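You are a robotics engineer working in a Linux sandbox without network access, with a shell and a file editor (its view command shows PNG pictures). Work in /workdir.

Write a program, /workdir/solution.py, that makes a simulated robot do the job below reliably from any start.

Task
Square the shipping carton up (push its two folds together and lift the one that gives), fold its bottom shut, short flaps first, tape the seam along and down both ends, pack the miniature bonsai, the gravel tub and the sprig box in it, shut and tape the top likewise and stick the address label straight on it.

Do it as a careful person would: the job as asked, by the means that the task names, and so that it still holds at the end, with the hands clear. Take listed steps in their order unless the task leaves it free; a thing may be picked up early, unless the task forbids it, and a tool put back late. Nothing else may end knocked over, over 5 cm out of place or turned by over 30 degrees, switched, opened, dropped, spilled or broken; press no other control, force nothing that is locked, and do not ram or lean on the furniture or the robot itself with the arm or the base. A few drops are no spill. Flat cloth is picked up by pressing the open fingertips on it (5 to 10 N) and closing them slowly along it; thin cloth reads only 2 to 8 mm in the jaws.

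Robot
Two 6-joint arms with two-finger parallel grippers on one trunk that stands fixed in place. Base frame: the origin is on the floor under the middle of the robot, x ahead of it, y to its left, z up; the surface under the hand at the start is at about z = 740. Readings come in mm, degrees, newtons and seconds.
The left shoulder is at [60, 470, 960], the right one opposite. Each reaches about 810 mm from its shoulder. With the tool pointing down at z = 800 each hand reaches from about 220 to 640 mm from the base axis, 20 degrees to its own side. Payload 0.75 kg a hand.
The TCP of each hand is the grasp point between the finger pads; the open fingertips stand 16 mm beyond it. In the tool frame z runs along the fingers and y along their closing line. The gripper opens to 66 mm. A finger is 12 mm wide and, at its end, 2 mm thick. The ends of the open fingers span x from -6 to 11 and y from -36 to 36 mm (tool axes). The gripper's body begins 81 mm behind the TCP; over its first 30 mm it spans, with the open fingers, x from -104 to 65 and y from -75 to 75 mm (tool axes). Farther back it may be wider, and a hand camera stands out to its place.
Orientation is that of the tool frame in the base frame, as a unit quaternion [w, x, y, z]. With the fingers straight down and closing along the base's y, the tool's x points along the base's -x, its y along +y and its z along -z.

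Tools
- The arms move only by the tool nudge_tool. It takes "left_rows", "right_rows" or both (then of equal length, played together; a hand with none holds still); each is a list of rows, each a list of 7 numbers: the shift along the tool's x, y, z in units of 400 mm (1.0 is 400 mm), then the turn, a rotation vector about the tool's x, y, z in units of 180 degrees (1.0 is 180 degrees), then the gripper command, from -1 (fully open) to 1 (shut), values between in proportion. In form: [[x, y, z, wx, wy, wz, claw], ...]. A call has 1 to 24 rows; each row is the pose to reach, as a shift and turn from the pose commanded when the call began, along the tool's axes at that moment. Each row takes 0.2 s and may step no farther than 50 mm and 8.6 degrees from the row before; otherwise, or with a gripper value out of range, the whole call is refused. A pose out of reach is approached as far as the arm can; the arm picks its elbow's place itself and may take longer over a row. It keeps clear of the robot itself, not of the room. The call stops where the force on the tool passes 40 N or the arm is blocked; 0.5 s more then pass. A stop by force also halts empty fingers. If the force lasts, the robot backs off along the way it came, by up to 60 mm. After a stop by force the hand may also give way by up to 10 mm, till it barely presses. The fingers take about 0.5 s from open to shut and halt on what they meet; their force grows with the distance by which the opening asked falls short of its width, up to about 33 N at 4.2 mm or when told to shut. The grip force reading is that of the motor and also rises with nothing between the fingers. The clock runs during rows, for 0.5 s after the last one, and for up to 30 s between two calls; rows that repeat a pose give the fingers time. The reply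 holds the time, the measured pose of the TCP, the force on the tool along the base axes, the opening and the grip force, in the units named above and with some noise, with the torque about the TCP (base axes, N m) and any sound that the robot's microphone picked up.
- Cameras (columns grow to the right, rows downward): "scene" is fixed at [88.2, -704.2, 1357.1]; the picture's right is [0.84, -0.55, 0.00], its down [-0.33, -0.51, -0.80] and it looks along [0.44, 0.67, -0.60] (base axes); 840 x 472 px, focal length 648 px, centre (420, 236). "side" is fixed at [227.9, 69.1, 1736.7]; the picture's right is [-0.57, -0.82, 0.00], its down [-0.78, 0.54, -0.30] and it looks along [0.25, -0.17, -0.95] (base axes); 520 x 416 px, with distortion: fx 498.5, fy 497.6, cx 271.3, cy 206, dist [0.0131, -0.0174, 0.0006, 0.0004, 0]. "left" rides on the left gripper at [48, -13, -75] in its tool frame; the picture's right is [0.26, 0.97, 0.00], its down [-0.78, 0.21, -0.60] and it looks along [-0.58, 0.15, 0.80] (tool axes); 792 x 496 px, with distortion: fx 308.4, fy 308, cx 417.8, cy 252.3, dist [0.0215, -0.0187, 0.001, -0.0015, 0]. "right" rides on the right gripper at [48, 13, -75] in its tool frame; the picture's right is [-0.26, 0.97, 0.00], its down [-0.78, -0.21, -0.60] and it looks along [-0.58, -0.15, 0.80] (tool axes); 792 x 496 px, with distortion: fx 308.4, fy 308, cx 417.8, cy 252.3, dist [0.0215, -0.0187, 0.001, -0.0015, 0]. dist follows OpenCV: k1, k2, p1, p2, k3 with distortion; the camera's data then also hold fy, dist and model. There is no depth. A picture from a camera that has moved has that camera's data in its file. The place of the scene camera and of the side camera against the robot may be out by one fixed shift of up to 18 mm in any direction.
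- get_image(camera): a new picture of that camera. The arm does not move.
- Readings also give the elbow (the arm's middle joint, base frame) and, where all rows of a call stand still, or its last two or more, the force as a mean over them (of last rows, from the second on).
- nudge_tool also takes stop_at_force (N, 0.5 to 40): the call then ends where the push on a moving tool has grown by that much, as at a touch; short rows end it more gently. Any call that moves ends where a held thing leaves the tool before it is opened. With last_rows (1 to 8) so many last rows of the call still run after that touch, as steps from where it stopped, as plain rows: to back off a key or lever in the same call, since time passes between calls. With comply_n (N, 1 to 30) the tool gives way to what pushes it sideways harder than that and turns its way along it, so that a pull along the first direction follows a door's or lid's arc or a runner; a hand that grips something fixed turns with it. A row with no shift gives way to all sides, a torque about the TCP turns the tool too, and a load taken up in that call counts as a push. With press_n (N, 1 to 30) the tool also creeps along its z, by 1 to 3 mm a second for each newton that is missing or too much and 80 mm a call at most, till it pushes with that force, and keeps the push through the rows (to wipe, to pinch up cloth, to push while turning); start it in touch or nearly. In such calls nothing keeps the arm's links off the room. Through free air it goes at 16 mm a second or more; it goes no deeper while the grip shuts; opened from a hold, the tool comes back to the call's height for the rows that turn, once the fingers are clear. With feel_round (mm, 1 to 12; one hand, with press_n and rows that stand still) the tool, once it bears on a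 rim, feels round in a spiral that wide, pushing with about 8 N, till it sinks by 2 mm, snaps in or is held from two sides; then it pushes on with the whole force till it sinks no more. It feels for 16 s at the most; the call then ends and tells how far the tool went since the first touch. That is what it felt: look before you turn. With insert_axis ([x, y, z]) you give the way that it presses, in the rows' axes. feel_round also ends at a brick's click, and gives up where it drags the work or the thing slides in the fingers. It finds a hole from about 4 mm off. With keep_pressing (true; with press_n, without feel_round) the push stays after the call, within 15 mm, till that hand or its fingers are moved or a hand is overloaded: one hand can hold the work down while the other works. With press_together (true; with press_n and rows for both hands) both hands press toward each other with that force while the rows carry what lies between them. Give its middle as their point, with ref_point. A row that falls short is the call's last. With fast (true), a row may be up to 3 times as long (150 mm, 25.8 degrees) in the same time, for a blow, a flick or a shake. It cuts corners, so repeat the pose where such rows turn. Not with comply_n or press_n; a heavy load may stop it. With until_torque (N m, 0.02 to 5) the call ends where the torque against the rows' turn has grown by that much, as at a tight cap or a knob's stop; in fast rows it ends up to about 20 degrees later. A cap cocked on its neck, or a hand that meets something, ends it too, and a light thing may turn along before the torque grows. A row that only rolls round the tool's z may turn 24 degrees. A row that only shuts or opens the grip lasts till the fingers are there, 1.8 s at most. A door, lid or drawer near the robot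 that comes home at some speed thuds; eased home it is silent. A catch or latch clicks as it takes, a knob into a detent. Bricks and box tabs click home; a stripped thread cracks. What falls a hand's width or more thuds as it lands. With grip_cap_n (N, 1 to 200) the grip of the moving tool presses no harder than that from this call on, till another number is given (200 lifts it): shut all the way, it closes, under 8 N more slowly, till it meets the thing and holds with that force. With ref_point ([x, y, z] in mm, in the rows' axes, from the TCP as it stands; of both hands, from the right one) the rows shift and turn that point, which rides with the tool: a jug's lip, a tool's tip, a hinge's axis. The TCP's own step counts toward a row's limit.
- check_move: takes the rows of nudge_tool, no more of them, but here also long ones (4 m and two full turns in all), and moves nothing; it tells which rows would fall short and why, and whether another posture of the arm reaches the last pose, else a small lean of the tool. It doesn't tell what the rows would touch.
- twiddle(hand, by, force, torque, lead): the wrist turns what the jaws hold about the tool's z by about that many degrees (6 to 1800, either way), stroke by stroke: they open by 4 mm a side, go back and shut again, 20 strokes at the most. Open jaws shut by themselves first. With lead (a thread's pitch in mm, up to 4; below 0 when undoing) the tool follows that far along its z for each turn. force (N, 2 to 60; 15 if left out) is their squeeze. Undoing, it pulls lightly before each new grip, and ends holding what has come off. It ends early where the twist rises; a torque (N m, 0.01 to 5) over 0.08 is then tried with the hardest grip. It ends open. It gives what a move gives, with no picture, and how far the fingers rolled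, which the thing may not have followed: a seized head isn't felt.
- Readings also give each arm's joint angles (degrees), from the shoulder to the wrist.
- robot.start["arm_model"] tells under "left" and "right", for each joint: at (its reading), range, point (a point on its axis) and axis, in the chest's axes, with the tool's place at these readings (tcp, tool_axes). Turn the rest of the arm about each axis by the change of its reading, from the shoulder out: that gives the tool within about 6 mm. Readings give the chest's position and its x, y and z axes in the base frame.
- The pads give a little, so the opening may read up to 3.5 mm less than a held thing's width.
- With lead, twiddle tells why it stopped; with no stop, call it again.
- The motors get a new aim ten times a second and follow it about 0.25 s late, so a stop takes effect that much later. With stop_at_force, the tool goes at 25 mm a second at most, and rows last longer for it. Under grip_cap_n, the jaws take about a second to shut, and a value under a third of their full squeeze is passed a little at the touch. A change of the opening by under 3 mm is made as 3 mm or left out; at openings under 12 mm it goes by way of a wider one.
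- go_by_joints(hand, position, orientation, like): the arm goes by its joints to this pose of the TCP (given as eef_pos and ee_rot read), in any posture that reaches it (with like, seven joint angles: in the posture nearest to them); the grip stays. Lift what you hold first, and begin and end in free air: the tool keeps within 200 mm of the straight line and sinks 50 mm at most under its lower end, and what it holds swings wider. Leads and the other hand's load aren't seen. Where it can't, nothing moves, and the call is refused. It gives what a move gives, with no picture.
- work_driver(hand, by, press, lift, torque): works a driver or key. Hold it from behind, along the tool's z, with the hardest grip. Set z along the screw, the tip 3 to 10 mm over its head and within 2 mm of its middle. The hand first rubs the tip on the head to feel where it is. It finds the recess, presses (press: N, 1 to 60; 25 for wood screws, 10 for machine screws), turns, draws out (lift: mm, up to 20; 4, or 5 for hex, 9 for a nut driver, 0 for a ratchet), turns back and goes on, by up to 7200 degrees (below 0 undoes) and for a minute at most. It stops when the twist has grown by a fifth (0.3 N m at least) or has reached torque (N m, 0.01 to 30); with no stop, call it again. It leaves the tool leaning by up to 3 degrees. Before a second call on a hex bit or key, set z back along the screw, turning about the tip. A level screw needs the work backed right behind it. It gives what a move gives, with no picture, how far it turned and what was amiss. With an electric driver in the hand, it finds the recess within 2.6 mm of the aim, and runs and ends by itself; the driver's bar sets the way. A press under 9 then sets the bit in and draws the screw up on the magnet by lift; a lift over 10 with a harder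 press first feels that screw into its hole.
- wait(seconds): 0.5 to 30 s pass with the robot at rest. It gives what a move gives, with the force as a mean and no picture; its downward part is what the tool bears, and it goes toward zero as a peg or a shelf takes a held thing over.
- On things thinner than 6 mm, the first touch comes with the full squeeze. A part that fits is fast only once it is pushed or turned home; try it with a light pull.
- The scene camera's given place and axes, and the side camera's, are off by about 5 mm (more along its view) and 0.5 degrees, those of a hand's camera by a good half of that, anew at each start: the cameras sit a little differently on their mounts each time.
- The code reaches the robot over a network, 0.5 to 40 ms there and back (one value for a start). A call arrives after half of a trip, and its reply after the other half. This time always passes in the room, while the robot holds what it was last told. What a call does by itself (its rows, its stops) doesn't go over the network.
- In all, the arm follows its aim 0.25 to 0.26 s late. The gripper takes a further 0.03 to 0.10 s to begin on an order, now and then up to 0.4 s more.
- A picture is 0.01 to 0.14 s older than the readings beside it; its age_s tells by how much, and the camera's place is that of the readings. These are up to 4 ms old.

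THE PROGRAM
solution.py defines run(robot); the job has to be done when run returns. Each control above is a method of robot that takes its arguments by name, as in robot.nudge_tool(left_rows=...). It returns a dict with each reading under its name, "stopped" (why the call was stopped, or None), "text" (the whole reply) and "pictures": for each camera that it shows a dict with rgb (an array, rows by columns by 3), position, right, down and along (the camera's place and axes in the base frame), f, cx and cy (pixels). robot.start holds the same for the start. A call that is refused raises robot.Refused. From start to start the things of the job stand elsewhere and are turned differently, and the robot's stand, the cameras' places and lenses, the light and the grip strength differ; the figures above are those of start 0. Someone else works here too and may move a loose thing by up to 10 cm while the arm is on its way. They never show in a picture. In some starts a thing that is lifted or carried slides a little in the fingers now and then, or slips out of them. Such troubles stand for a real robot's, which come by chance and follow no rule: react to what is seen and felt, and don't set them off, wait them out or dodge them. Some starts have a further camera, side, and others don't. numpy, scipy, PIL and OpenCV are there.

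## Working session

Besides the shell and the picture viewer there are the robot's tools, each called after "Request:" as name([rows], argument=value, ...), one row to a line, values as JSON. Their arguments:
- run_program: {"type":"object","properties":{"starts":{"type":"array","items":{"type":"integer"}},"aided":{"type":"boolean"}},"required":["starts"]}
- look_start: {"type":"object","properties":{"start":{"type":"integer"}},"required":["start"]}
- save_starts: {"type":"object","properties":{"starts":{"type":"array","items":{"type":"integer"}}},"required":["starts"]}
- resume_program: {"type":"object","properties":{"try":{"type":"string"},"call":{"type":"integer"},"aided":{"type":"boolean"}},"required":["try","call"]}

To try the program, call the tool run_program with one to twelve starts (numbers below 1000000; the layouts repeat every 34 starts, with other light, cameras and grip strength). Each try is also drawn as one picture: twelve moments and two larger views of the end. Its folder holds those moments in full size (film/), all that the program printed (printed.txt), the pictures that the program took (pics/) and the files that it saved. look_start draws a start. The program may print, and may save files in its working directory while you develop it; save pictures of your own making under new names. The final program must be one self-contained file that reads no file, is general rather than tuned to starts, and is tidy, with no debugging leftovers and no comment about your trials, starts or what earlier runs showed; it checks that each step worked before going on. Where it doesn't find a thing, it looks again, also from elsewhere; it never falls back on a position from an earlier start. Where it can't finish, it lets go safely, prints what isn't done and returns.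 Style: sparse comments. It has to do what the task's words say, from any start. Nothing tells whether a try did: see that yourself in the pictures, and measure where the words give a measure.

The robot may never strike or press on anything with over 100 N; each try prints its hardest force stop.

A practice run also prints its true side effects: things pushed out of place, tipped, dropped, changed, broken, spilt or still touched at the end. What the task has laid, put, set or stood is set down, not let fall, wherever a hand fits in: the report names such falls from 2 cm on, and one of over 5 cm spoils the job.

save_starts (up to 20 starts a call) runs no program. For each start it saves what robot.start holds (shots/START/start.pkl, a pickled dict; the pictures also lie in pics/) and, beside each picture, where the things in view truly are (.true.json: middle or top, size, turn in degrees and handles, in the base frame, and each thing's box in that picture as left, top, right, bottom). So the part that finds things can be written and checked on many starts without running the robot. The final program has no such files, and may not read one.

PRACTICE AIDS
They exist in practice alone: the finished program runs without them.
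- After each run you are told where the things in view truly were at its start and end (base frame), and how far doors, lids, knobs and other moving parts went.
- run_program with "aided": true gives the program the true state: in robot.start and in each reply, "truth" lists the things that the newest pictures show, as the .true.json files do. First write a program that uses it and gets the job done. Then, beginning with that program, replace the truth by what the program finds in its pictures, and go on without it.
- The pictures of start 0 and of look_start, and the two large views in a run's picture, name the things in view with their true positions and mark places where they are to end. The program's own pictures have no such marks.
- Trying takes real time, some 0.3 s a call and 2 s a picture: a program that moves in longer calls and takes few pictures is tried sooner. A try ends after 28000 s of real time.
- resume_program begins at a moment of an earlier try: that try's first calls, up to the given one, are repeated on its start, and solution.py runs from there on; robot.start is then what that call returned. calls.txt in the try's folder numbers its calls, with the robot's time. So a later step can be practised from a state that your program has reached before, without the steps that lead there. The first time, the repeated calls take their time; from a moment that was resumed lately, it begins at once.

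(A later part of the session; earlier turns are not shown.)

Request:
run_program(starts=[257,258,259,260,261,262,263,264,265,266])

```text
start 257: the program ran to its end; ended at 1444 s after 1149 calls; force stops 0; side effects: none; picture: runs/136_start257/film.png
truly, at the start (base frame, mm): shipping carton middle [379.0, -149.0, 742.0], turned -91.0 degrees; miniature bonsai middle [410.0, 76.0, 783.0], turned 73.0 degrees; shipping carton inside top [330.0, -148.0, 818.0], turned -91.0 degrees; gravel tub middle [343.0, 211.0, 771.0], turned -37.0 degrees; sprig box middle [312.0, 47.0, 757.0], turned -175.0 degrees; address label middle [599.0, 128.0, 815.0], turned -83.0 degrees; shipping carton left bottom flap middle [290.0, -113.0, 748.0], turned to 0.0 degrees (shut 90.0, open 0.0); shipping carton left wall middle [380.0, -114.0, 748.0], turned to 2.0 degrees (shut 90.0, open 0.0); shipping carton front bottom flap middle [286.0, -148.0, 742.0], turned to 0.0 degrees (shut 90.0, open 0.0); shipping carton back bottom flap middle [284.0, -298.0, 751.0], turned to 0.0 degrees (shut 90.0, open 0.0); shipping carton left top flap middle [470.0, -114.0, 748.0], turned to 0.0 degrees (shut 90.0, open 0.0); label feeder middle [625.0, 131.0, 777.0], turned -83.0 degrees; shipping carton back wall middle [378.0, -299.0, 751.0], turned to 178.0 degrees (shut 90.0, open 0.0); shipping carton right bottom flap middle [288.0, -333.0, 744.0], turned to -0.0 degrees (shut 90.0, open 0.0); shipping carton right wall middle [378.0, -334.0, 744.0], turned to 2.0 degrees (shut 90.0, open 0.0); shipping carton front top flap middle [473.0, -150.0, 742.0], turned to 0.0 degrees (shut 90.0, open 0.0)
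truly, at the end (base frame, mm): miniature bonsai middle [390.0, -177.0, 788.0], turned -114.0 degrees; gravel tub middle [431.0, -226.0, 778.0], turned 134.0 degrees; sprig box middle [337.0, -122.0, 765.0], turned 129.0 degrees; address label middle [361.0, -177.0, 855.0], turned -138.0 degrees; shipping carton right top flap middle [428.0, -222.0, 849.0], turned to 90.0 degrees (shut 90.0, open 0.0); shipping carton back top flap middle [350.0, -193.0, 853.0], turned to 90.3 degrees (shut 90.0, open 0.0); red tape gun middle [444.0, -495.0, 769.0], turned 8.0 degrees; shipping carton back wall middle [322.0, -218.0, 797.0], turned to 90.5 degrees (shut 90.0, open 0.0); shipping carton right wall middle [453.0, -251.0, 797.0], turned to 89.5 degrees (shut 90.0, open 0.0); shipping carton front top flap middle [407.0, -141.0, 853.0], turned to 90.2 degrees (shut 90.0, open 0.0); shipping carton left top flap middle [330.0, -111.0, 849.0], turned to 90.0 degrees (shut 90.0, open 0.0); shipping carton back bottom flap middle [350.0, -193.0, 742.0], turned to 90.0 degrees (shut 90.0, open 0.0); shipping carton front bottom flap middle [407.0, -141.0, 742.0], turned to 90.0 degrees (shut 90.0, open 0.0); shipping carton left wall middle [305.0, -83.0, 797.0], turned to 89.5 degrees (shut 90.0, open 0.0); shipping carton left bottom flap middle [330.0, -111.0, 745.0], turned to 89.7 degrees (shut 90.0, open 0.0)
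truly, parts that move: shipping carton left bottom flap turns from 90 (shut) to 0 (open) degrees: 0 at the start, 0 to 141.3 on the way, 89.7 at the end; shipping carton left wall turns from 90 (shut) to 0 (open) degrees: 2 at the start, 2 to 135 on the way, 89.5 at the end; shipping carton front bottom flap turns from 90 (shut) to 0 (open) degrees: 0 at the start, -3.9 to 90.3 on the way, 90 at the end; shipping carton back bottom flap turns from 90 (shut) to 0 (open) degrees: 0 at the start, -5.8 to 90.3 on the way, 90 at the end; shipping carton left top flap turns from 90 (shut) to 0 (open) degrees: 0 at the start, 0 to 140.9 on the way, 90 at the end; shipping carton back wall turns from 90 (shut) to 0 (open) degrees: 178 at the start, 45 to 178 on the way, 90.5 at the end; shipping carton right bottom flap turns from 90 (shut) to 0 (open) degrees: -0 at the start, -0.1 to 141.1 on the way, 89.7 at the end; shipping carton right wall turns from 90 (shut) to 0 (open) degrees: 2 at the start, 2 to 135 on the way, 89.5 at the end
Trouble in the step "make room for the carton": the sprig box has slipped out
Trouble in the step "tape the bottom": the carton has slid out of reach
The carton is packed, taped and labelled.

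start 258: the program ran to its end; ended at 1285 s after 1030 calls; force stops 0; side effects: none; picture: runs/136_start258/film.png
truly, at the start (base frame, mm): shipping carton middle [399.0, -115.0, 742.0], turned -92.0 degrees; miniature bonsai middle [368.0, 59.0, 783.0], turned 160.0 degrees; shipping carton inside top [349.0, -114.0, 818.0], turned -92.0 degrees; gravel tub middle [308.0, 211.0, 771.0], turned 143.0 degrees; sprig box middle [483.0, 254.0, 757.0], turned 20.0 degrees; address label middle [588.0, 173.0, 815.0], turned -88.0 degrees; shipping carton back wall middle [394.0, -265.0, 751.0], turned to 178.0 degrees (shut 90.0, open 0.0); shipping carton back bottom flap middle [301.0, -262.0, 751.0], turned to 0.0 degrees (shut 90.0, open 0.0); shipping carton left wall middle [400.0, -80.0, 748.0], turned to 2.0 degrees (shut 90.0, open 0.0); shipping carton front bottom flap middle [305.0, -112.0, 742.0], turned to 0.0 degrees (shut 90.0, open 0.0); shipping carton right wall middle [393.0, -300.0, 744.0], turned to 2.0 degrees (shut 90.0, open 0.0); shipping carton left bottom flap middle [310.0, -77.0, 748.0], turned to 0.0 degrees (shut 90.0, open 0.0); shipping carton right bottom flap middle [303.0, -297.0, 744.0], turned to -0.0 degrees (shut 90.0, open 0.0); shipping carton back top flap middle [488.0, -268.0, 751.0], turned to 0.0 degrees (shut 90.0, open 0.0); shipping carton front top flap middle [493.0, -118.0, 742.0], turned to 0.0 degrees (shut 90.0, open 0.0); shipping carton left top flap middle [490.0, -83.0, 748.0], turned to 0.0 degrees (shut 90.0, open 0.0)
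truly, at the end (base frame, mm): shipping carton middle [428.0, -123.0, 797.0], turned -48.0 degrees; miniature bonsai middle [382.0, -182.0, 788.0], turned -4.0 degrees; shipping carton inside top [371.0, -174.0, 748.0], turned -48.0 degrees; gravel tub middle [428.0, -234.0, 778.0], turned -94.0 degrees; sprig box middle [329.0, -130.0, 765.0], turned -51.0 degrees; address label middle [354.0, -186.0, 855.0], turned -139.0 degrees; shipping carton right top flap middle [420.0, -229.0, 849.0], turned to 90.0 degrees (shut 90.0, open 0.0); shipping carton back top flap middle [343.0, -200.0, 853.0], turned to 90.3 degrees (shut 90.0, open 0.0); shipping carton back wall middle [314.0, -226.0, 797.0], turned to 90.6 degrees (shut 90.0, open 0.0); shipping carton right wall middle [445.0, -258.0, 797.0], turned to 89.4 degrees (shut 90.0, open 0.0); red tape gun middle [449.0, -545.0, 769.0], turned 18.0 degrees; shipping carton front top flap middle [400.0, -148.0, 853.0], turned to 90.2 degrees (shut 90.0, open 0.0); shipping carton left top flap middle [322.0, -119.0, 849.0], turned to 90.0 degrees (shut 90.0, open 0.0); shipping carton back bottom flap middle [343.0, -200.0, 742.0], turned to 90.0 degrees (shut 90.0, open 0.0); shipping carton front bottom flap middle [400.0, -148.0, 742.0], turned to 90.0 degrees (shut 90.0, open 0.0); shipping carton left wall middle [297.0, -91.0, 797.0], turned to 89.4 degrees (shut 90.0, open 0.0)
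truly, parts that move: shipping carton back wall turns from 90 (shut) to 0 (open) degrees: 178 at the start, 45.1 to 178 on the way, 90.6 at the end; shipping carton back bottom flap turns from 90 (shut) to 0 (open) degrees: 0 at the start, -4.4 to 90.3 on the way, 90 at the end; shipping carton left wall turns from 90 (shut) to 0 (open) degrees: 2 at the start, 2 to 134.9 on the way, 89.4 at the end; shipping carton front bottom flap turns from 90 (shut) to 0 (open) degrees: 0 at the start, -4.3 to 90.3 on the way, 90 at the end; shipping carton right wall turns from 90 (shut) to 0 (open) degrees: 2 at the start, 2 to 134.9 on the way, 89.4 at the end; shipping carton left bottom flap turns from 90 (shut) to 0 (open) degrees: 0 at the start, 0 to 141 on the way, 89.7 at the end; shipping carton right bottom flap turns from 90 (shut) to 0 (open) degrees: -0 at the start, -2.3 to 140.9 on the way, 89.7 at the end; shipping carton back top flap turns from 90 (shut) to 0 (open) degrees: 0 at the start, -44.9 to 90.3 on the way, 90.3 at the end
The carton is packed, taped and labelled.

start 259: the program ran to its end; ended at 1415 s after 1037 calls; force stops 0; side effects: none; picture: runs/136_start259/film.png
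truly, at the start (base frame, mm): shipping carton middle [356.0, -76.0, 742.0], turned -74.0 degrees; miniature bonsai middle [344.0, 296.0, 783.0], turned 24.0 degrees; shipping carton inside top [308.0, -89.0, 818.0], turned -74.0 degrees; gravel tub middle [379.0, 194.0, 771.0], turned -120.0 degrees; sprig box middle [469.0, 278.0, 757.0], turned 100.0 degrees; address label middle [562.0, 233.0, 815.0], turned -82.0 degrees; shipping carton left bottom flap middle [260.0, -66.0, 748.0], turned to 0.0 degrees (shut 90.0, open 0.0); shipping carton front bottom flap middle [266.0, -101.0, 742.0], turned to 0.0 degrees (shut 90.0, open 0.0); shipping carton left wall middle [347.0, -42.0, 748.0], turned to 2.0 degrees (shut 90.0, open 0.0); shipping carton left top flap middle [433.0, -17.0, 748.0], turned to 0.0 degrees (shut 90.0, open 0.0); label feeder middle [588.0, 236.0, 777.0], turned -82.0 degrees; shipping carton back bottom flap middle [307.0, -245.0, 751.0], turned to 0.0 degrees (shut 90.0, open 0.0); shipping carton front top flap middle [446.0, -50.0, 742.0], turned to 0.0 degrees (shut 90.0, open 0.0); shipping carton back wall middle [397.0, -220.0, 751.0], turned to 178.0 degrees (shut 90.0, open 0.0); shipping carton back top flap middle [487.0, -194.0, 751.0], turned to 0.0 degrees (shut 90.0, open 0.0)
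truly, at the end (base frame, mm): shipping carton middle [434.0, -120.0, 797.0], turned -49.0 degrees; miniature bonsai middle [386.0, -181.0, 788.0], turned -163.0 degrees; shipping carton inside top [376.0, -170.0, 748.0], turned -49.0 degrees; gravel tub middle [427.0, -229.0, 778.0], turned 60.0 degrees; sprig box middle [336.0, -127.0, 765.0], turned 129.0 degrees; address label middle [359.0, -187.0, 855.0], turned -140.0 degrees; shipping carton right top flap middle [424.0, -227.0, 849.0], turned to 90.0 degrees (shut 90.0, open 0.0); shipping carton back top flap middle [347.0, -197.0, 853.0], turned to 90.3 degrees (shut 90.0, open 0.0); red tape gun middle [440.0, -488.0, 769.0], turned 10.0 degrees; shipping carton back wall middle [318.0, -222.0, 797.0], turned to 90.7 degrees (shut 90.0, open 0.0); shipping carton right wall middle [449.0, -256.0, 797.0], turned to 89.3 degrees (shut 90.0, open 0.0); shipping carton front top flap middle [405.0, -145.0, 853.0], turned to 90.2 degrees (shut 90.0, open 0.0); shipping carton left top flap middle [328.0, -115.0, 849.0], turned to 90.0 degrees (shut 90.0, open 0.0); shipping carton back bottom flap middle [347.0, -197.0, 742.0], turned to 90.0 degrees (shut 90.0, open 0.0); shipping carton front bottom flap middle [405.0, -145.0, 742.0], turned to 90.0 degrees (shut 90.0, open 0.0); shipping carton left wall middle [303.0, -86.0, 797.0], turned to 89.3 degrees (shut 90.0, open 0.0)
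truly, parts that move: shipping carton left bottom flap turns from 90 (shut) to 0 (open) degrees: 0 at the start, 0 to 141.3 on the way, 89.7 at the end; shipping carton front bottom flap turns from 90 (shut) to 0 (open) degrees: 0 at the start, -5.3 to 90.3 on the way, 90 at the end; shipping carton left wall turns from 90 (shut) to 0 (open) degrees: 2 at the start, 2 to 134.1 on the way, 89.3 at the end; shipping carton left top flap turns from 90 (shut) to 0 (open) degrees: 0 at the start, 0 to 141 on the way, 90 at the end; shipping carton back bottom flap turns from 90 (shut) to 0 (open) degrees: 0 at the start, -5.9 to 90.3 on the way, 90 at the end; shipping carton front top flap turns from 90 (shut) to 0 (open) degrees: 0 at the start, -44.9 to 90.3 on the way, 90.2 at the end; shipping carton back wall turns from 90 (shut) to 0 (open) degrees: 178 at the start, 45.9 to 178 on the way, 90.7 at the end; shipping carton back top flap turns from 90 (shut) to 0 (open) degrees: 0 at the start, -44.8 to 90.3 on the way, 90.3 at the end
Trouble in the step "spread the top flaps": the long flaps do not stay out
Trouble in the step "tape the top": stopped in row 6 (right hand): the held thing left the tool; the commanded pose is now the measured one
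The carton is packed, taped and labelled.

start 260: the program ran to its end; ended at 1627 s after 1223 calls; force stops 0; side effects: none; picture: runs/136_start260/film.png
truly, at the start (base frame, mm): shipping carton middle [357.0, -119.0, 742.0], turned -101.0 degrees; miniature bonsai middle [310.0, 230.0, 783.0], turned -176.0 degrees; shipping carton inside top [308.0, -109.0, 818.0], turned -101.0 degrees; gravel tub middle [318.0, 88.0, 771.0], turned -7.0 degrees; sprig box middle [412.0, 191.0, 757.0], turned -7.0 degrees; address label middle [557.0, 115.0, 815.0], turned -105.0 degrees; shipping carton back wall middle [328.0, -266.0, 751.0], turned to 178.0 degrees (shut 90.0, open 0.0); shipping carton left wall middle [363.0, -84.0, 748.0], turned to 2.0 degrees (shut 90.0, open 0.0); shipping carton back top flap middle [420.0, -284.0, 751.0], turned to 0.0 degrees (shut 90.0, open 0.0); shipping carton front top flap middle [449.0, -137.0, 742.0], turned to 0.0 degrees (shut 90.0, open 0.0); shipping carton left top flap middle [452.0, -102.0, 748.0], turned to 0.0 degrees (shut 90.0, open 0.0); shipping carton right wall middle [321.0, -301.0, 744.0], turned to 2.0 degrees (shut 90.0, open 0.0); shipping carton right top flap middle [410.0, -318.0, 744.0], turned to -0.0 degrees (shut 90.0, open 0.0); shipping carton back bottom flap middle [236.0, -248.0, 751.0], turned to 0.0 degrees (shut 90.0, open 0.0); shipping carton front bottom flap middle [265.0, -101.0, 742.0], turned to 0.0 degrees (shut 90.0, open 0.0); shipping carton left bottom flap middle [275.0, -67.0, 748.0], turned to 0.0 degrees (shut 90.0, open 0.0)
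truly, at the end (base frame, mm): miniature bonsai middle [384.0, -175.0, 788.0], turned 7.0 degrees; shipping carton inside top [373.0, -163.0, 748.0], turned -49.0 degrees; gravel tub middle [428.0, -222.0, 778.0], turned 106.0 degrees; sprig box middle [332.0, -118.0, 765.0], turned -50.0 degrees; address label middle [359.0, -177.0, 855.0], turned -139.0 degrees; shipping carton right top flap middle [422.0, -220.0, 849.0], turned to 90.0 degrees (shut 90.0, open 0.0); shipping carton back top flap middle [345.0, -190.0, 853.0], turned to 90.3 degrees (shut 90.0, open 0.0); shipping carton back wall middle [316.0, -215.0, 797.0], turned to 90.6 degrees (shut 90.0, open 0.0); shipping carton right wall middle [447.0, -248.0, 797.0], turned to 89.4 degrees (shut 90.0, open 0.0); red tape gun middle [405.0, -579.0, 769.0], turned 19.0 degrees; shipping carton front top flap middle [402.0, -138.0, 853.0], turned to 90.2 degrees (shut 90.0, open 0.0); shipping carton left top flap middle [325.0, -108.0, 849.0], turned to 90.0 degrees (shut 90.0, open 0.0); shipping carton back bottom flap middle [345.0, -190.0, 742.0], turned to 90.0 degrees (shut 90.0, open 0.0); shipping carton front bottom flap middle [402.0, -138.0, 742.0], turned to 90.0 degrees (shut 90.0, open 0.0); shipping carton left wall middle [300.0, -80.0, 797.0], turned to 89.4 degrees (shut 90.0, open 0.0); shipping carton left bottom flap middle [325.0, -108.0, 745.0], turned to 89.7 degrees (shut 90.0, open 0.0)
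truly, parts that move: shipping carton back wall turns from 90 (shut) to 0 (open) degrees: 178 at the start, 45 to 178 on the way, 90.6 at the end; shipping carton left wall turns from 90 (shut) to 0 (open) degrees: 2 at the start, 2 to 135 on the way, 89.4 at the end; shipping carton back top flap turns from 90 (shut) to 0 (open) degrees: 0 at the start, -45.2 to 90.3 on the way, 90.3 at the end; shipping carton front top flap turns from 90 (shut) to 0 (open) degrees: 0 at the start, -45 to 90.3 on the way, 90.2 at the end; shipping carton left top flap turns from 90 (shut) to 0 (open) degrees: 0 at the start, 0 to 140.9 on the way, 90 at the end; shipping carton right wall turns from 90 (shut) to 0 (open) degrees: 2 at the start, 2 to 135 on the way, 89.4 at the end; shipping carton right top flap turns from 90 (shut) to 0 (open) degrees: -0 at the start, -1.2 to 108.3 on the way, 90 at the end; shipping carton back bottom flap turns from 90 (shut) to 0 (open) degrees: 0 at the start, -6.2 to 90.1 on the way, 90 at the end
Trouble in the step "make room for the carton": the sprig box has slipped out
Trouble in the step "open the carton": a pose was out of reach
Trouble in the step "pack the sprig box": stopped in row 6 (left hand): the held thing left the tool; the commanded pose is now the measured one
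The carton is packed, taped and labelled.

start 261: the program ran to its end; ended at 1334 s after 1080 calls; force stops 0; side effects: none; picture: runs/136_start261/film.png
truly, at the start (base frame, mm): shipping carton middle [471.0, -132.0, 742.0], turned -77.0 degrees; miniature bonsai middle [326.0, 75.0, 783.0], turned -23.0 degrees; shipping carton inside top [423.0, -143.0, 818.0], turned -77.0 degrees; gravel tub middle [458.0, 290.0, 771.0], turned 137.0 degrees; sprig box middle [354.0, 254.0, 757.0], turned -112.0 degrees; address label middle [598.0, 164.0, 815.0], turned -89.0 degrees; shipping carton front bottom flap middle [380.0, -153.0, 742.0], turned to 0.0 degrees (shut 90.0, open 0.0); shipping carton left bottom flap middle [376.0, -117.0, 748.0], turned to 0.0 degrees (shut 90.0, open 0.0); shipping carton back bottom flap middle [413.0, -299.0, 751.0], turned to 0.0 degrees (shut 90.0, open 0.0); shipping carton left wall middle [463.0, -97.0, 748.0], turned to 2.0 degrees (shut 90.0, open 0.0); shipping carton back wall middle [505.0, -278.0, 751.0], turned to 178.0 degrees (shut 90.0, open 0.0); shipping carton right bottom flap middle [425.0, -332.0, 744.0], turned to -0.0 degrees (shut 90.0, open 0.0); shipping carton right wall middle [512.0, -312.0, 744.0], turned to 2.0 degrees (shut 90.0, open 0.0); shipping carton left top flap middle [551.0, -77.0, 748.0], turned to 0.0 degrees (shut 90.0, open 0.0); shipping carton front top flap middle [563.0, -111.0, 742.0], turned to 0.0 degrees (shut 90.0, open 0.0); label feeder middle [624.0, 165.0, 777.0], turned -89.0 degrees
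truly, at the end (base frame, mm): shipping carton middle [436.0, -127.0, 797.0], turned -49.0 degrees; miniature bonsai middle [388.0, -187.0, 788.0], turned 159.0 degrees; shipping carton inside top [379.0, -178.0, 748.0], turned -49.0 degrees; sprig box middle [339.0, -133.0, 765.0], turned 129.0 degrees; address label middle [362.0, -189.0, 855.0], turned -139.0 degrees; shipping carton right top flap middle [427.0, -234.0, 849.0], turned to 90.0 degrees (shut 90.0, open 0.0); shipping carton back top flap middle [350.0, -204.0, 853.0], turned to 90.3 degrees (shut 90.0, open 0.0); shipping carton back wall middle [322.0, -229.0, 797.0], turned to 90.5 degrees (shut 90.0, open 0.0); shipping carton right wall middle [453.0, -262.0, 797.0], turned to 89.5 degrees (shut 90.0, open 0.0); red tape gun middle [500.0, -493.0, 769.0], turned -3.0 degrees; shipping carton front top flap middle [408.0, -152.0, 853.0], turned to 90.2 degrees (shut 90.0, open 0.0); shipping carton left top flap middle [331.0, -123.0, 849.0], turned to 90.0 degrees (shut 90.0, open 0.0); shipping carton back bottom flap middle [350.0, -204.0, 742.0], turned to 90.0 degrees (shut 90.0, open 0.0); shipping carton front bottom flap middle [408.0, -152.0, 742.0], turned to 90.0 degrees (shut 90.0, open 0.0); shipping carton left wall middle [305.0, -94.0, 797.0], turned to 89.5 degrees (shut 90.0, open 0.0); shipping carton left bottom flap middle [331.0, -123.0, 745.0], turned to 89.7 degrees (shut 90.0, open 0.0)
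truly, parts that move: shipping carton front bottom flap turns from 90 (shut) to 0 (open) degrees: 0 at the start, -4.1 to 90.3 on the way, 90 at the end; shipping carton left bottom flap turns from 90 (shut) to 0 (open) degrees: 0 at the start, 0 to 141.3 on the way, 89.7 at the end; shipping carton back bottom flap turns from 90 (shut) to 0 (open) degrees: 0 at the start, -5.8 to 90.3 on the way, 90 at the end; shipping carton left wall turns from 90 (shut) to 0 (open) degrees: 2 at the start, 2 to 135 on the way, 89.5 at the end; shipping carton back wall turns from 90 (shut) to 0 (open) degrees: 178 at the start, 45 to 178 on the way, 90.5 at the end; shipping carton right bottom flap turns from 90 (shut) to 0 (open) degrees: -0 at the start, -0.8 to 140.9 on the way, 89.7 at the end; shipping carton right wall turns from 90 (shut) to 0 (open) degrees: 2 at the start, 2 to 135 on the way, 89.5 at the end; shipping carton left top flap turns from 90 (shut) to 0 (open) degrees: 0 at the start, 0 to 140.9 on the way, 90 at the end
The carton is packed, taped and labelled.

start 262: the program ran to its end; ended at 1252 s after 1045 calls; force stops 0; side effects: none; picture: runs/136_start262/film.png
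truly, at the start (base frame, mm): shipping carton middle [405.0, -145.0, 742.0], turned -79.0 degrees; miniature bonsai middle [574.0, 261.0, 783.0], turned -52.0 degrees; shipping carton inside top [356.0, -154.0, 818.0], turned -79.0 degrees; gravel tub middle [466.0, 97.0, 771.0], turned -175.0 degrees; sprig box middle [371.0, 109.0, 757.0], turned 163.0 degrees; address label middle [585.0, 113.0, 815.0], turned -114.0 degrees; shipping carton left bottom flap middle [310.0, -127.0, 748.0], turned to 0.0 degrees (shut 90.0, open 0.0); shipping carton front bottom flap middle [313.0, -162.0, 742.0], turned to 0.0 degrees (shut 90.0, open 0.0); shipping carton left wall middle [399.0, -110.0, 748.0], turned to 2.0 degrees (shut 90.0, open 0.0); shipping carton left top flap middle [487.0, -94.0, 748.0], turned to 0.0 degrees (shut 90.0, open 0.0); shipping carton front top flap middle [497.0, -128.0, 742.0], turned to 0.0 degrees (shut 90.0, open 0.0); shipping carton back bottom flap middle [340.0, -309.0, 751.0], turned to 0.0 degrees (shut 90.0, open 0.0); shipping carton back wall middle [433.0, -292.0, 751.0], turned to 178.0 degrees (shut 90.0, open 0.0); shipping carton back top flap middle [525.0, -275.0, 751.0], turned to 0.0 degrees (shut 90.0, open 0.0); label feeder middle [608.0, 103.0, 777.0], turned -114.0 degrees
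truly, at the end (base frame, mm): shipping carton middle [433.0, -120.0, 797.0], turned -49.0 degrees; miniature bonsai middle [391.0, -184.0, 789.0], turned 107.0 degrees; shipping carton inside top [375.0, -170.0, 748.0], turned -49.0 degrees; gravel tub middle [430.0, -229.0, 778.0], turned -13.0 degrees; sprig box middle [335.0, -124.0, 765.0], turned 128.0 degrees; address label middle [360.0, -185.0, 855.0], turned -139.0 degrees; shipping carton right top flap middle [423.0, -227.0, 849.0], turned to 90.0 degrees (shut 90.0, open 0.0); shipping carton back top flap middle [347.0, -196.0, 853.0], turned to 90.3 degrees (shut 90.0, open 0.0); shipping carton back wall middle [318.0, -221.0, 797.0], turned to 90.5 degrees (shut 90.0, open 0.0); shipping carton right wall middle [449.0, -255.0, 797.0], turned to 89.5 degrees (shut 90.0, open 0.0); shipping carton front top flap middle [404.0, -145.0, 853.0], turned to 90.2 degrees (shut 90.0, open 0.0); red tape gun middle [512.0, -484.0, 769.0], turned 0.0 degrees; shipping carton left top flap middle [327.0, -115.0, 849.0], turned to 90.0 degrees (shut 90.0, open 0.0); shipping carton back bottom flap middle [347.0, -196.0, 742.0], turned to 90.0 degrees (shut 90.0, open 0.0); shipping carton front bottom flap middle [404.0, -145.0, 742.0], turned to 90.0 degrees (shut 90.0, open 0.0); shipping carton left wall middle [302.0, -86.0, 797.0], turned to 89.5 degrees (shut 90.0, open 0.0)
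truly, parts that move: shipping carton left bottom flap turns from 90 (shut) to 0 (open) degrees: 0 at the start, 0 to 141.2 on the way, 89.7 at the end; shipping carton front bottom flap turns from 90 (shut) to 0 (open) degrees: 0 at the start, -5 to 90.3 on the way, 90 at the end; shipping carton left wall turns from 90 (shut) to 0 (open) degrees: 2 at the start, 2 to 133.6 on the way, 89.5 at the end; shipping carton left top flap turns from 90 (shut) to 0 (open) degrees: 0 at the start, 0 to 141.2 on the way, 90 at the end; shipping carton front top flap turns from 90 (shut) to 0 (open) degrees: 0 at the start, -44 to 90.3 on the way, 90.2 at the end; shipping carton back bottom flap turns from 90 (shut) to 0 (open) degrees: 0 at the start, -4.7 to 90.3 on the way, 90 at the end; shipping carton back wall turns from 90 (shut) to 0 (open) degrees: 178 at the start, 46.4 to 178 on the way, 90.5 at the end; shipping carton back top flap turns from 90 (shut) to 0 (open) degrees: 0 at the start, -44.7 to 90.3 on the way, 90.3 at the end
The carton is packed, taped and labelled.

start 263: the program ran to its end; ended at 1275 s after 1056 calls; force stops 0; side effects: none; picture: runs/136_start263/film.png
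truly, at the start (base frame, mm): shipping carton middle [444.0, -36.0, 742.0], turned -66.0 degrees; miniature bonsai middle [597.0, 117.0, 783.0], turned -108.0 degrees; shipping carton inside top [399.0, -56.0, 818.0], turned -66.0 degrees; gravel tub middle [386.0, 292.0, 771.0], turned 151.0 degrees; sprig box middle [349.0, 172.0, 757.0], turned -178.0 degrees; address label middle [587.0, 261.0, 815.0], turned -111.0 degrees; shipping carton left bottom flap middle [348.0, -40.0, 748.0], turned to 0.0 degrees (shut 90.0, open 0.0); shipping carton front bottom flap middle [358.0, -74.0, 742.0], turned to 0.0 degrees (shut 90.0, open 0.0); shipping carton left wall middle [430.0, -4.0, 748.0], turned to 2.0 degrees (shut 90.0, open 0.0); shipping carton back bottom flap middle [419.0, -211.0, 751.0], turned to 0.0 degrees (shut 90.0, open 0.0); shipping carton back wall middle [505.0, -173.0, 751.0], turned to 178.0 degrees (shut 90.0, open 0.0); shipping carton left top flap middle [512.0, 33.0, 748.0], turned to 0.0 degrees (shut 90.0, open 0.0); shipping carton front top flap middle [530.0, 3.0, 742.0], turned to 0.0 degrees (shut 90.0, open 0.0); shipping carton back top flap middle [591.0, -134.0, 751.0], turned to 0.0 degrees (shut 90.0, open 0.0); label feeder middle [611.0, 252.0, 777.0], turned -111.0 degrees
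truly, at the end (base frame, mm): miniature bonsai middle [390.0, -175.0, 788.0], turned 5.0 degrees; shipping carton inside top [376.0, -164.0, 748.0], turned -50.0 degrees; gravel tub middle [430.0, -225.0, 778.0], turned -56.0 degrees; sprig box middle [336.0, -117.0, 765.0], turned 127.0 degrees; address label middle [359.0, -177.0, 855.0], turned -139.0 degrees; shipping carton right top flap middle [424.0, -221.0, 849.0], turned to 90.0 degrees (shut 90.0, open 0.0); shipping carton back top flap middle [347.0, -190.0, 853.0], turned to 90.3 degrees (shut 90.0, open 0.0); red tape gun middle [461.0, -450.0, 769.0], turned 9.0 degrees; shipping carton back wall middle [318.0, -215.0, 797.0], turned to 90.5 degrees (shut 90.0, open 0.0); shipping carton right wall middle [449.0, -250.0, 797.0], turned to 89.5 degrees (shut 90.0, open 0.0); shipping carton front top flap middle [405.0, -139.0, 853.0], turned to 90.2 degrees (shut 90.0, open 0.0); shipping carton left top flap middle [329.0, -108.0, 849.0], turned to 90.0 degrees (shut 90.0, open 0.0); shipping carton back bottom flap middle [347.0, -190.0, 742.0], turned to 90.0 degrees (shut 90.0, open 0.0); shipping carton front bottom flap middle [405.0, -139.0, 742.0], turned to 90.0 degrees (shut 90.0, open 0.0); shipping carton left wall middle [304.0, -79.0, 797.0], turned to 89.5 degrees (shut 90.0, open 0.0); label feeder middle [611.0, 252.0, 777.0], turned -111.0 degrees
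truly, parts that move: shipping carton left bottom flap turns from 90 (shut) to 0 (open) degrees: 0 at the start, 0 to 141 on the way, 89.7 at the end; shipping carton front bottom flap turns from 90 (shut) to 0 (open) degrees: 0 at the start, -4 to 90.3 on the way, 90 at the end; shipping carton left wall turns from 90 (shut) to 0 (open) degrees: 2 at the start, 2 to 134.8 on the way, 89.5 at the end; shipping carton back bottom flap turns from 90 (shut) to 0 (open) degrees: 0 at the start, -3.7 to 90.3 on the way, 90 at the end; shipping carton back wall turns from 90 (shut) to 0 (open) degrees: 178 at the start, 45.2 to 178 on the way, 90.5 at the end; shipping carton left top flap turns from 90 (shut) to 0 (open) degrees: 0 at the start, -3.5 to 141 on the way, 90 at the end; shipping carton front top flap turns from 90 (shut) to 0 (open) degrees: 0 at the start, -45.2 to 90.3 on the way, 90.2 at the end; shipping carton back top flap turns from 90 (shut) to 0 (open) degrees: 0 at the start, -45.3 to 90.3 on the way, 90.3 at the end
The carton is packed, taped and labelled.

start 264: the program ran to its end; ended at 1823 s after 1484 calls; force stops 0; side effects: none; picture: runs/136_start264/film.png
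truly, at the start (base frame, mm): shipping carton middle [536.0, -219.0, 742.0], turned -94.0 degrees; miniature bonsai middle [299.0, -10.0, 783.0], turned 30.0 degrees; shipping carton inside top [486.0, -216.0, 818.0], turned -94.0 degrees; gravel tub middle [360.0, 81.0, 771.0], turned 124.0 degrees; sprig box middle [495.0, -29.0, 757.0], turned -11.0 degrees; address label middle [547.0, 102.0, 815.0], turned -93.0 degrees; shipping carton back bottom flap middle [433.0, -363.0, 751.0], turned to 0.0 degrees (shut 90.0, open 0.0); shipping carton front bottom flap middle [442.0, -213.0, 742.0], turned to 0.0 degrees (shut 90.0, open 0.0); shipping carton left bottom flap middle [448.0, -179.0, 748.0], turned to 0.0 degrees (shut 90.0, open 0.0); shipping carton back wall middle [526.0, -369.0, 751.0], turned to 178.0 degrees (shut 90.0, open 0.0); shipping carton left wall middle [538.0, -184.0, 748.0], turned to 2.0 degrees (shut 90.0, open 0.0); label feeder middle [573.0, 101.0, 777.0], turned -93.0 degrees; shipping carton back top flap middle [620.0, -375.0, 751.0], turned to 0.0 degrees (shut 90.0, open 0.0)
truly, at the end (base frame, mm): shipping carton middle [440.0, -113.0, 797.0], turned -49.0 degrees; miniature bonsai middle [389.0, -170.0, 786.0], turned 99.0 degrees; shipping carton inside top [383.0, -164.0, 748.0], turned -49.0 degrees; gravel tub middle [434.0, -224.0, 778.0], turned -85.0 degrees; sprig box middle [340.0, -117.0, 765.0], turned -51.0 degrees; address label middle [361.0, -177.0, 855.0], turned -140.0 degrees; shipping carton right top flap middle [431.0, -220.0, 849.0], turned to 89.9 degrees (shut 90.0, open 0.0); shipping carton back top flap middle [355.0, -190.0, 853.0], turned to 90.3 degrees (shut 90.0, open 0.0); shipping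 carton back wall middle [326.0, -216.0, 797.0], turned to 90.8 degrees (shut 90.0, open 0.0); shipping carton right wall middle [456.0, -249.0, 797.0], turned to 89.2 degrees (shut 90.0, open 0.0); shipping carton front top flap middle [412.0, -138.0, 853.0], turned to 90.2 degrees (shut 90.0, open 0.0); shipping carton left top flap middle [335.0, -109.0, 849.0], turned to 90.0 degrees (shut 90.0, open 0.0); shipping carton back bottom flap middle [355.0, -190.0, 742.0], turned to 90.0 degrees (shut 90.0, open 0.0); red tape gun middle [536.0, -582.0, 769.0], turned 12.0 degrees; shipping carton front bottom flap middle [412.0, -138.0, 742.0], turned to 90.0 degrees (shut 90.0, open 0.0); shipping carton left wall middle [310.0, -80.0, 797.0], turned to 89.2 degrees (shut 90.0, open 0.0)
truly, parts that move: shipping carton back bottom flap turns from 90 (shut) to 0 (open) degrees: 0 at the start, -4 to 90.3 on the way, 90 at the end; shipping carton front bottom flap turns from 90 (shut) to 0 (open) degrees: 0 at the start, -3.5 to 90.3 on the way, 90 at the end; shipping carton left bottom flap turns from 90 (shut) to 0 (open) degrees: 0 at the start, 0 to 140.9 on the way, 89.7 at the end; shipping carton back wall turns from 90 (shut) to 0 (open) degrees: 178 at the start, 45 to 178 on the way, 90.8 at the end; shipping carton left wall turns from 90 (shut) to 0 (open) degrees: 2 at the start, 2 to 135 on the way, 89.2 at the end; shipping carton back top flap turns from 90 (shut) to 0 (open) degrees: 0 at the start, -44.1 to 90.3 on the way, 90.3 at the end; shipping carton front top flap turns from 90 (shut) to 0 (open) degrees: 0 at the start, -45 to 90.3 on the way, 90.2 at the end; shipping carton left top flap turns from 90 (shut) to 0 (open) degrees: 0 at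 the start, 0 to 141.1 on the way, 90 at the end
Trouble in the step "make room for the carton": stopped in row 7 (left hand): the held thing left the tool; the commanded pose is now the measured one
Trouble in the step "tape the top": the tape gun does not sit in the hand
Trouble in the step "tape the top": the tape did not take
The carton is packed, taped and labelled.

start 265: the program ran to its end; ended at 1403 s after 1114 calls; force stops 0; side effects: none; picture: runs/136_start265/film.png
truly, at the start (base frame, mm): shipping carton middle [405.0, -197.0, 742.0], turned -90.0 degrees; miniature bonsai middle [561.0, -34.0, 783.0], turned 139.0 degrees; shipping carton inside top [356.0, -197.0, 818.0], turned -90.0 degrees; gravel tub middle [317.0, 118.0, 771.0], turned -7.0 degrees; sprig box middle [378.0, -8.0, 757.0], turned 18.0 degrees; address label middle [496.0, 87.0, 815.0], turned -81.0 degrees; label feeder middle [522.0, 91.0, 777.0], turned -81.0 degrees; shipping carton back wall middle [406.0, -347.0, 751.0], turned to 178.0 degrees (shut 90.0, open 0.0); shipping carton left bottom flap middle [315.0, -162.0, 748.0], turned to 0.0 degrees (shut 90.0, open 0.0); shipping carton left wall middle [405.0, -162.0, 748.0], turned to 2.0 degrees (shut 90.0, open 0.0); shipping carton back top flap middle [499.0, -346.0, 751.0], turned to 0.0 degrees (shut 90.0, open 0.0); shipping carton right wall middle [406.0, -382.0, 744.0], turned to 2.0 degrees (shut 90.0, open 0.0); shipping carton back bottom flap middle [312.0, -347.0, 751.0], turned to 0.0 degrees (shut 90.0, open 0.0); shipping carton right top flap middle [496.0, -382.0, 744.0], turned to -0.0 degrees (shut 90.0, open 0.0); shipping carton right bottom flap middle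 [316.0, -382.0, 744.0], turned to -0.0 degrees (shut 90.0, open 0.0); shipping carton front top flap middle [499.0, -197.0, 742.0], turned to 0.0 degrees (shut 90.0, open 0.0)
truly, at the end (base frame, mm): miniature bonsai middle [386.0, -184.0, 788.0], turned -25.0 degrees; shipping carton inside top [372.0, -172.0, 748.0], turned -50.0 degrees; gravel tub middle [427.0, -233.0, 778.0], turned 177.0 degrees; sprig box middle [333.0, -127.0, 765.0], turned -51.0 degrees; address label middle [355.0, -186.0, 855.0], turned -140.0 degrees; shipping carton right top flap middle [419.0, -229.0, 849.0], turned to 90.0 degrees (shut 90.0, open 0.0); shipping carton back top flap middle [343.0, -198.0, 853.0], turned to 90.3 degrees (shut 90.0, open 0.0); shipping carton back wall middle [314.0, -222.0, 797.0], turned to 90.6 degrees (shut 90.0, open 0.0); shipping carton right wall middle [444.0, -258.0, 797.0], turned to 89.4 degrees (shut 90.0, open 0.0); shipping carton front top flap middle [401.0, -147.0, 853.0], turned to 90.2 degrees (shut 90.0, open 0.0); shipping carton left top flap middle [325.0, -116.0, 849.0], turned to 90.0 degrees (shut 90.0, open 0.0); red tape gun middle [477.0, -624.0, 769.0], turned 32.0 degrees; shipping carton back bottom flap middle [343.0, -198.0, 742.0], turned to 90.0 degrees (shut 90.0, open 0.0); shipping carton front bottom flap middle [401.0, -147.0, 742.0], turned to 90.0 degrees (shut 90.0, open 0.0); shipping carton left wall middle [300.0, -87.0, 797.0], turned to 89.4 degrees (shut 90.0, open 0.0); label feeder middle [504.0, 134.0, 777.0], turned -114.0 degrees
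truly, parts that move: shipping carton back wall turns from 90 (shut) to 0 (open) degrees: 178 at the start, 47.7 to 178 on the way, 90.6 at the end; shipping carton left bottom flap turns from 90 (shut) to 0 (open) degrees: 0 at the start, 0 to 141.1 on the way, 89.7 at the end; shipping carton left wall turns from 90 (shut) to 0 (open) degrees: 2 at the start, 2 to 132.3 on the way, 89.4 at the end; shipping carton back top flap turns from 90 (shut) to 0 (open) degrees: 0 at the start, -45.3 to 90.3 on the way, 90.3 at the end; shipping carton right wall turns from 90 (shut) to 0 (open) degrees: 2 at the start, 2 to 132.3 on the way, 89.4 at the end; shipping carton back bottom flap turns from 90 (shut) to 0 (open) degrees: 0 at the start, -4.2 to 90.3 on the way, 90 at the end; shipping carton right top flap turns from 90 (shut) to 0 (open) degrees: -0 at the start, -1.5 to 106.3 on the way, 90 at the end; shipping carton right bottom flap turns from 90 (shut) to 0 (open) degrees: -0 at the start, -4.1 to 141 on the way, 89.7 at the end
The carton is packed, taped and labelled.

start 266: the program ran to its end; ended at 1483 s after 1154 calls; force stops 0; side effects: post tree was dropped, not set down; picture: runs/136_start266/film.png
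truly, at the start (base frame, mm): shipping carton middle [397.0, -230.0, 742.0], turned -93.0 degrees; miniature bonsai middle [422.0, -22.0, 783.0], turned 123.0 degrees; shipping carton inside top [347.0, -227.0, 818.0], turned -93.0 degrees; gravel tub middle [349.0, 168.0, 771.0], turned 180.0 degrees; sprig box middle [312.0, 10.0, 757.0], turned -19.0 degrees; address label middle [589.0, 32.0, 815.0], turned -102.0 degrees; shipping carton left wall middle [399.0, -195.0, 748.0], turned to 2.0 degrees (shut 90.0, open 0.0); shipping carton left bottom flap middle [309.0, -190.0, 748.0], turned to 0.0 degrees (shut 90.0, open 0.0); shipping carton front bottom flap middle [303.0, -225.0, 742.0], turned to 0.0 degrees (shut 90.0, open 0.0); shipping carton left top flap middle [488.0, -199.0, 748.0], turned to 0.0 degrees (shut 90.0, open 0.0); shipping carton front top flap middle [491.0, -235.0, 742.0], turned to 0.0 degrees (shut 90.0, open 0.0); shipping carton back wall middle [389.0, -380.0, 751.0], turned to 178.0 degrees (shut 90.0, open 0.0); shipping carton back bottom flap middle [296.0, -375.0, 751.0], turned to 0.0 degrees (shut 90.0, open 0.0); shipping carton right wall middle [388.0, -415.0, 744.0], turned to 2.0 degrees (shut 90.0, open 0.0); shipping carton right bottom flap middle [298.0, -410.0, 744.0], turned to -0.0 degrees (shut 90.0, open 0.0); shipping carton back top flap middle [483.0, -384.0, 751.0], turned to 0.0 degrees (shut 90.0, open 0.0)
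truly, at the end (base frame, mm): miniature bonsai middle [353.0, -225.0, 772.0], turned -118.0 degrees; shipping carton inside top [367.0, -171.0, 748.0], turned -48.0 degrees; gravel tub middle [422.0, -228.0, 778.0], turned -42.0 degrees; sprig box middle [329.0, -134.0, 772.0], turned -50.0 degrees; address label middle [355.0, -185.0, 855.0], turned -137.0 degrees; shipping carton right top flap middle [416.0, -225.0, 849.0], turned to 89.9 degrees (shut 90.0, open 0.0); shipping carton back top flap middle [337.0, -196.0, 853.0], turned to 90.3 degrees (shut 90.0, open 0.0); shipping carton back wall middle [309.0, -221.0, 797.0], turned to 89.7 degrees (shut 90.0, open 0.0); shipping carton right wall middle [441.0, -254.0, 797.0], turned to 90.3 degrees (shut 90.0, open 0.0); shipping carton front top flap middle [396.0, -145.0, 853.0], turned to 90.2 degrees (shut 90.0, open 0.0); shipping carton left top flap middle [317.0, -116.0, 849.0], turned to 89.9 degrees (shut 90.0, open 0.0); shipping carton back bottom flap middle [337.0, -196.0, 742.0], turned to 90.0 degrees (shut 90.0, open 0.0); shipping carton front bottom flap middle [396.0, -145.0, 742.0], turned to 90.0 degrees (shut 90.0, open 0.0); shipping carton left wall middle [292.0, -87.0, 797.0], turned to 90.3 degrees (shut 90.0, open 0.0); shipping carton left bottom flap middle [317.0, -116.0, 745.0], turned to 89.7 degrees (shut 90.0, open 0.0); red tape gun middle [535.0, -649.0, 769.0], turned -10.0 degrees
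truly, parts that move: shipping carton left wall turns from 90 (shut) to 0 (open) degrees: 2 at the start, 2 to 135 on the way, 90.3 at the end; shipping carton left bottom flap turns from 90 (shut) to 0 (open) degrees: 0 at the start, 0 to 141.4 on the way, 89.7 at the end; shipping carton front bottom flap turns from 90 (shut) to 0 (open) degrees: 0 at the start, -4.7 to 90.3 on the way, 90 at the end; shipping carton left top flap turns from 90 (shut) to 0 (open) degrees: 0 at the start, -0.6 to 132.4 on the way, 89.9 at the end; shipping carton front top flap turns from 90 (shut) to 0 (open) degrees: 0 at the start, -45.4 to 90.3 on the way, 90.2 at the end; shipping carton back wall turns from 90 (shut) to 0 (open) degrees: 178 at the start, 45 to 178 on the way, 89.7 at the end; shipping carton back bottom flap turns from 90 (shut) to 0 (open) degrees: 0 at the start, -6.3 to 90.3 on the way, 90 at the end; shipping carton right wall turns from 90 (shut) to 0 (open) degrees: 2 at the start, 2 to 135 on the way, 90.3 at the end
Trouble in the step "make room for the carton": the sprig box has slipped out
Trouble in the step "pack the sprig box": the sprig box on its side was missed
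Trouble in the step "pack the bonsai": stopped in row 7 (left hand): the held thing left the tool; the commanded pose is now the measured one
The carton is packed, taped and labelled.
```

```bash
cd /workdir && ls | head -50 && ls -d runs/136* 2>/dev/null; ls -d *136* 2>/dev/null; cat bd; cat out
```

```text
__pycache__
bak
bd
bf
bx
dev
dr
last
mk
mo
out
pics
runs
shots
solution.py
src
start0
tmp
runs/136_start257
runs/136_start258
runs/136_start259
runs/136_start260
runs/136_start261
runs/136_start262
runs/136_start263
runs/136_start264
runs/136_start265
runs/136_start266
#!/usr/bin/env python3
# bd [last step] [run first-step]   builds the dev solution
import sys,glob,pickle,base64,os
os.chdir('/workdir'); a=sys.argv[1:]; last=int(a[0]) if a else 99; st=''; off=first=0
if len(a)>1:
    d=sorted(glob.glob(f'runs/{a[1]}*'))[0]; first=int(a[2]); off,raw=pickle.load(open(d+'/state.pkl','rb'))[first]; st=base64.b64encode(raw).decode(); off=int(a[3]) if a[3:] else off; print('resume',os.path.basename(d),'call',off)
src=''.join(open(x).read() for x in sorted(glob.glob('src/[a-y]_*.py')))+f'\nSTATE={st!r}; OFFSET={off}; FIRST={first}; LAST={last}; FORCE={a[4] if a[4:] else None!r}\n'+open('dev/hook.py').read()
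compile(src,'solution.py','exec'); open('solution.py','w').write(src)
#!/bin/bash
# out [run prefix] [grep pattern]
n=${1:-$(ls runs | tail -1 | cut -c1-3)}; for d in runs/$n*; do echo "# $d"; grep -v '^ *$' $d/out.txt | grep -E "${2:-.}" | cut -c1-${3:-200}; done
```

```bash
cd /workdir && ls runs/136_start265 runs/136_start265/film; cat runs/136_start265/printed.txt; echo; cat runs/136_start266/printed.txt; echo; cat runs/136_start264/printed.txt; cat tmp/v.py
```

```text
runs/136_start265:
calls.txt
film
film.png
pics
printed.txt
solution.py

runs/136_start265/film:
00_0s.png
01_158s.png
02_444s.png
03_588s.png
04_817s.png
05_926s.png
06_1057s.png
07_1162s.png
08_1294s.png
09_1313s.png
10_1357s.png
11_1403s.png
The carton is packed, taped and labelled.

Trouble in the step "make room for the carton": the sprig box has slipped out
Trouble in the step "pack the sprig box": the sprig box on its side was missed
Trouble in the step "pack the bonsai": stopped in row 7 (left hand): the held thing left the tool; the commanded pose is now the measured one
The carton is packed, taped and labelled.

Trouble in the step "make room for the carton": stopped in row 7 (left hand): the held thing left the tool; the commanded pose is now the measured one
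Trouble in the step "tape the top": the tape gun does not sit in the hand
Trouble in the step "tape the top": the tape did not take
The carton is packed, taped and labelled.
import sys; sys.path.insert(0,'/workdir/dev'); from off import *
import io
def state(run,n):
    class Un(pickle.Unpickler):
        def persistent_load(s,n): return None if n=='ROBOT' else globals()[n]
    return Un(io.BytesIO(pickle.load(open(rundir(run)+'/state.pkl','rb'))[n][1])).load()
class Run:
    "R=Run(name); R.view(call) -> View (R.rig's arms stand as at that call); R.T(call) -> truth; R.pics = {call: cam}"
    def __init__(s,run):
        s.name=run; s.S=pickle.load(open(rundir(run)+'/state.pkl','rb')); s.rig=state(run,max(s.S)); s.off=s.S[min(s.S)][0]; s.L=pickle.load(open(rundir(run)+'/log.pkl','rb'))
        s.pics={i+s.off:kw['camera'] for i,(n,kw,r) in enumerate(s.L) if n=='get_image'}; s.out=open(rundir(run)+'/out.txt').read().split('\n')
    def reading(s,k): return next(r for n,kw,r in s.L[k-s.off::-1] if 'left_eef_pos' in r)
    def at(s,k):
        for a in s.rig.arms.values(): a.update(s.reading(k))
        return s.rig
    def view(s,k):
        c=s.pics[k]; p=s.L[k-s.off][2]['pictures'][c]; return View(s.at(k),c,dict(p,rgb=cv2.imdecode(p['rgb'],1)))
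    def T(s,k): return names(s.L[k-s.off][2])
    def snap(s,k): return state(s.name,max(n for n,(c,_) in s.S.items() if c<=k))
def pic(v,gain=1): return np.clip(v.rgb.pixels*v.rgb.unit*gain,0,255).astype(np.uint8)[...,::-1].copy()
if __name__=='__main__':
    # v.py run cols width calls...   |   v.py run a b
    R=Run(sys.argv[1])
    if len(sys.argv)==4: print(*[f'{k}{c[0]}' for k,c in R.pics.items() if int(sys.argv[2])<=k<=int(sys.argv[3])])
    else: mont([pic(R.view(int(k))) for k in sys.argv[4:]],int(sys.argv[2]),int(sys.argv[3]))
```

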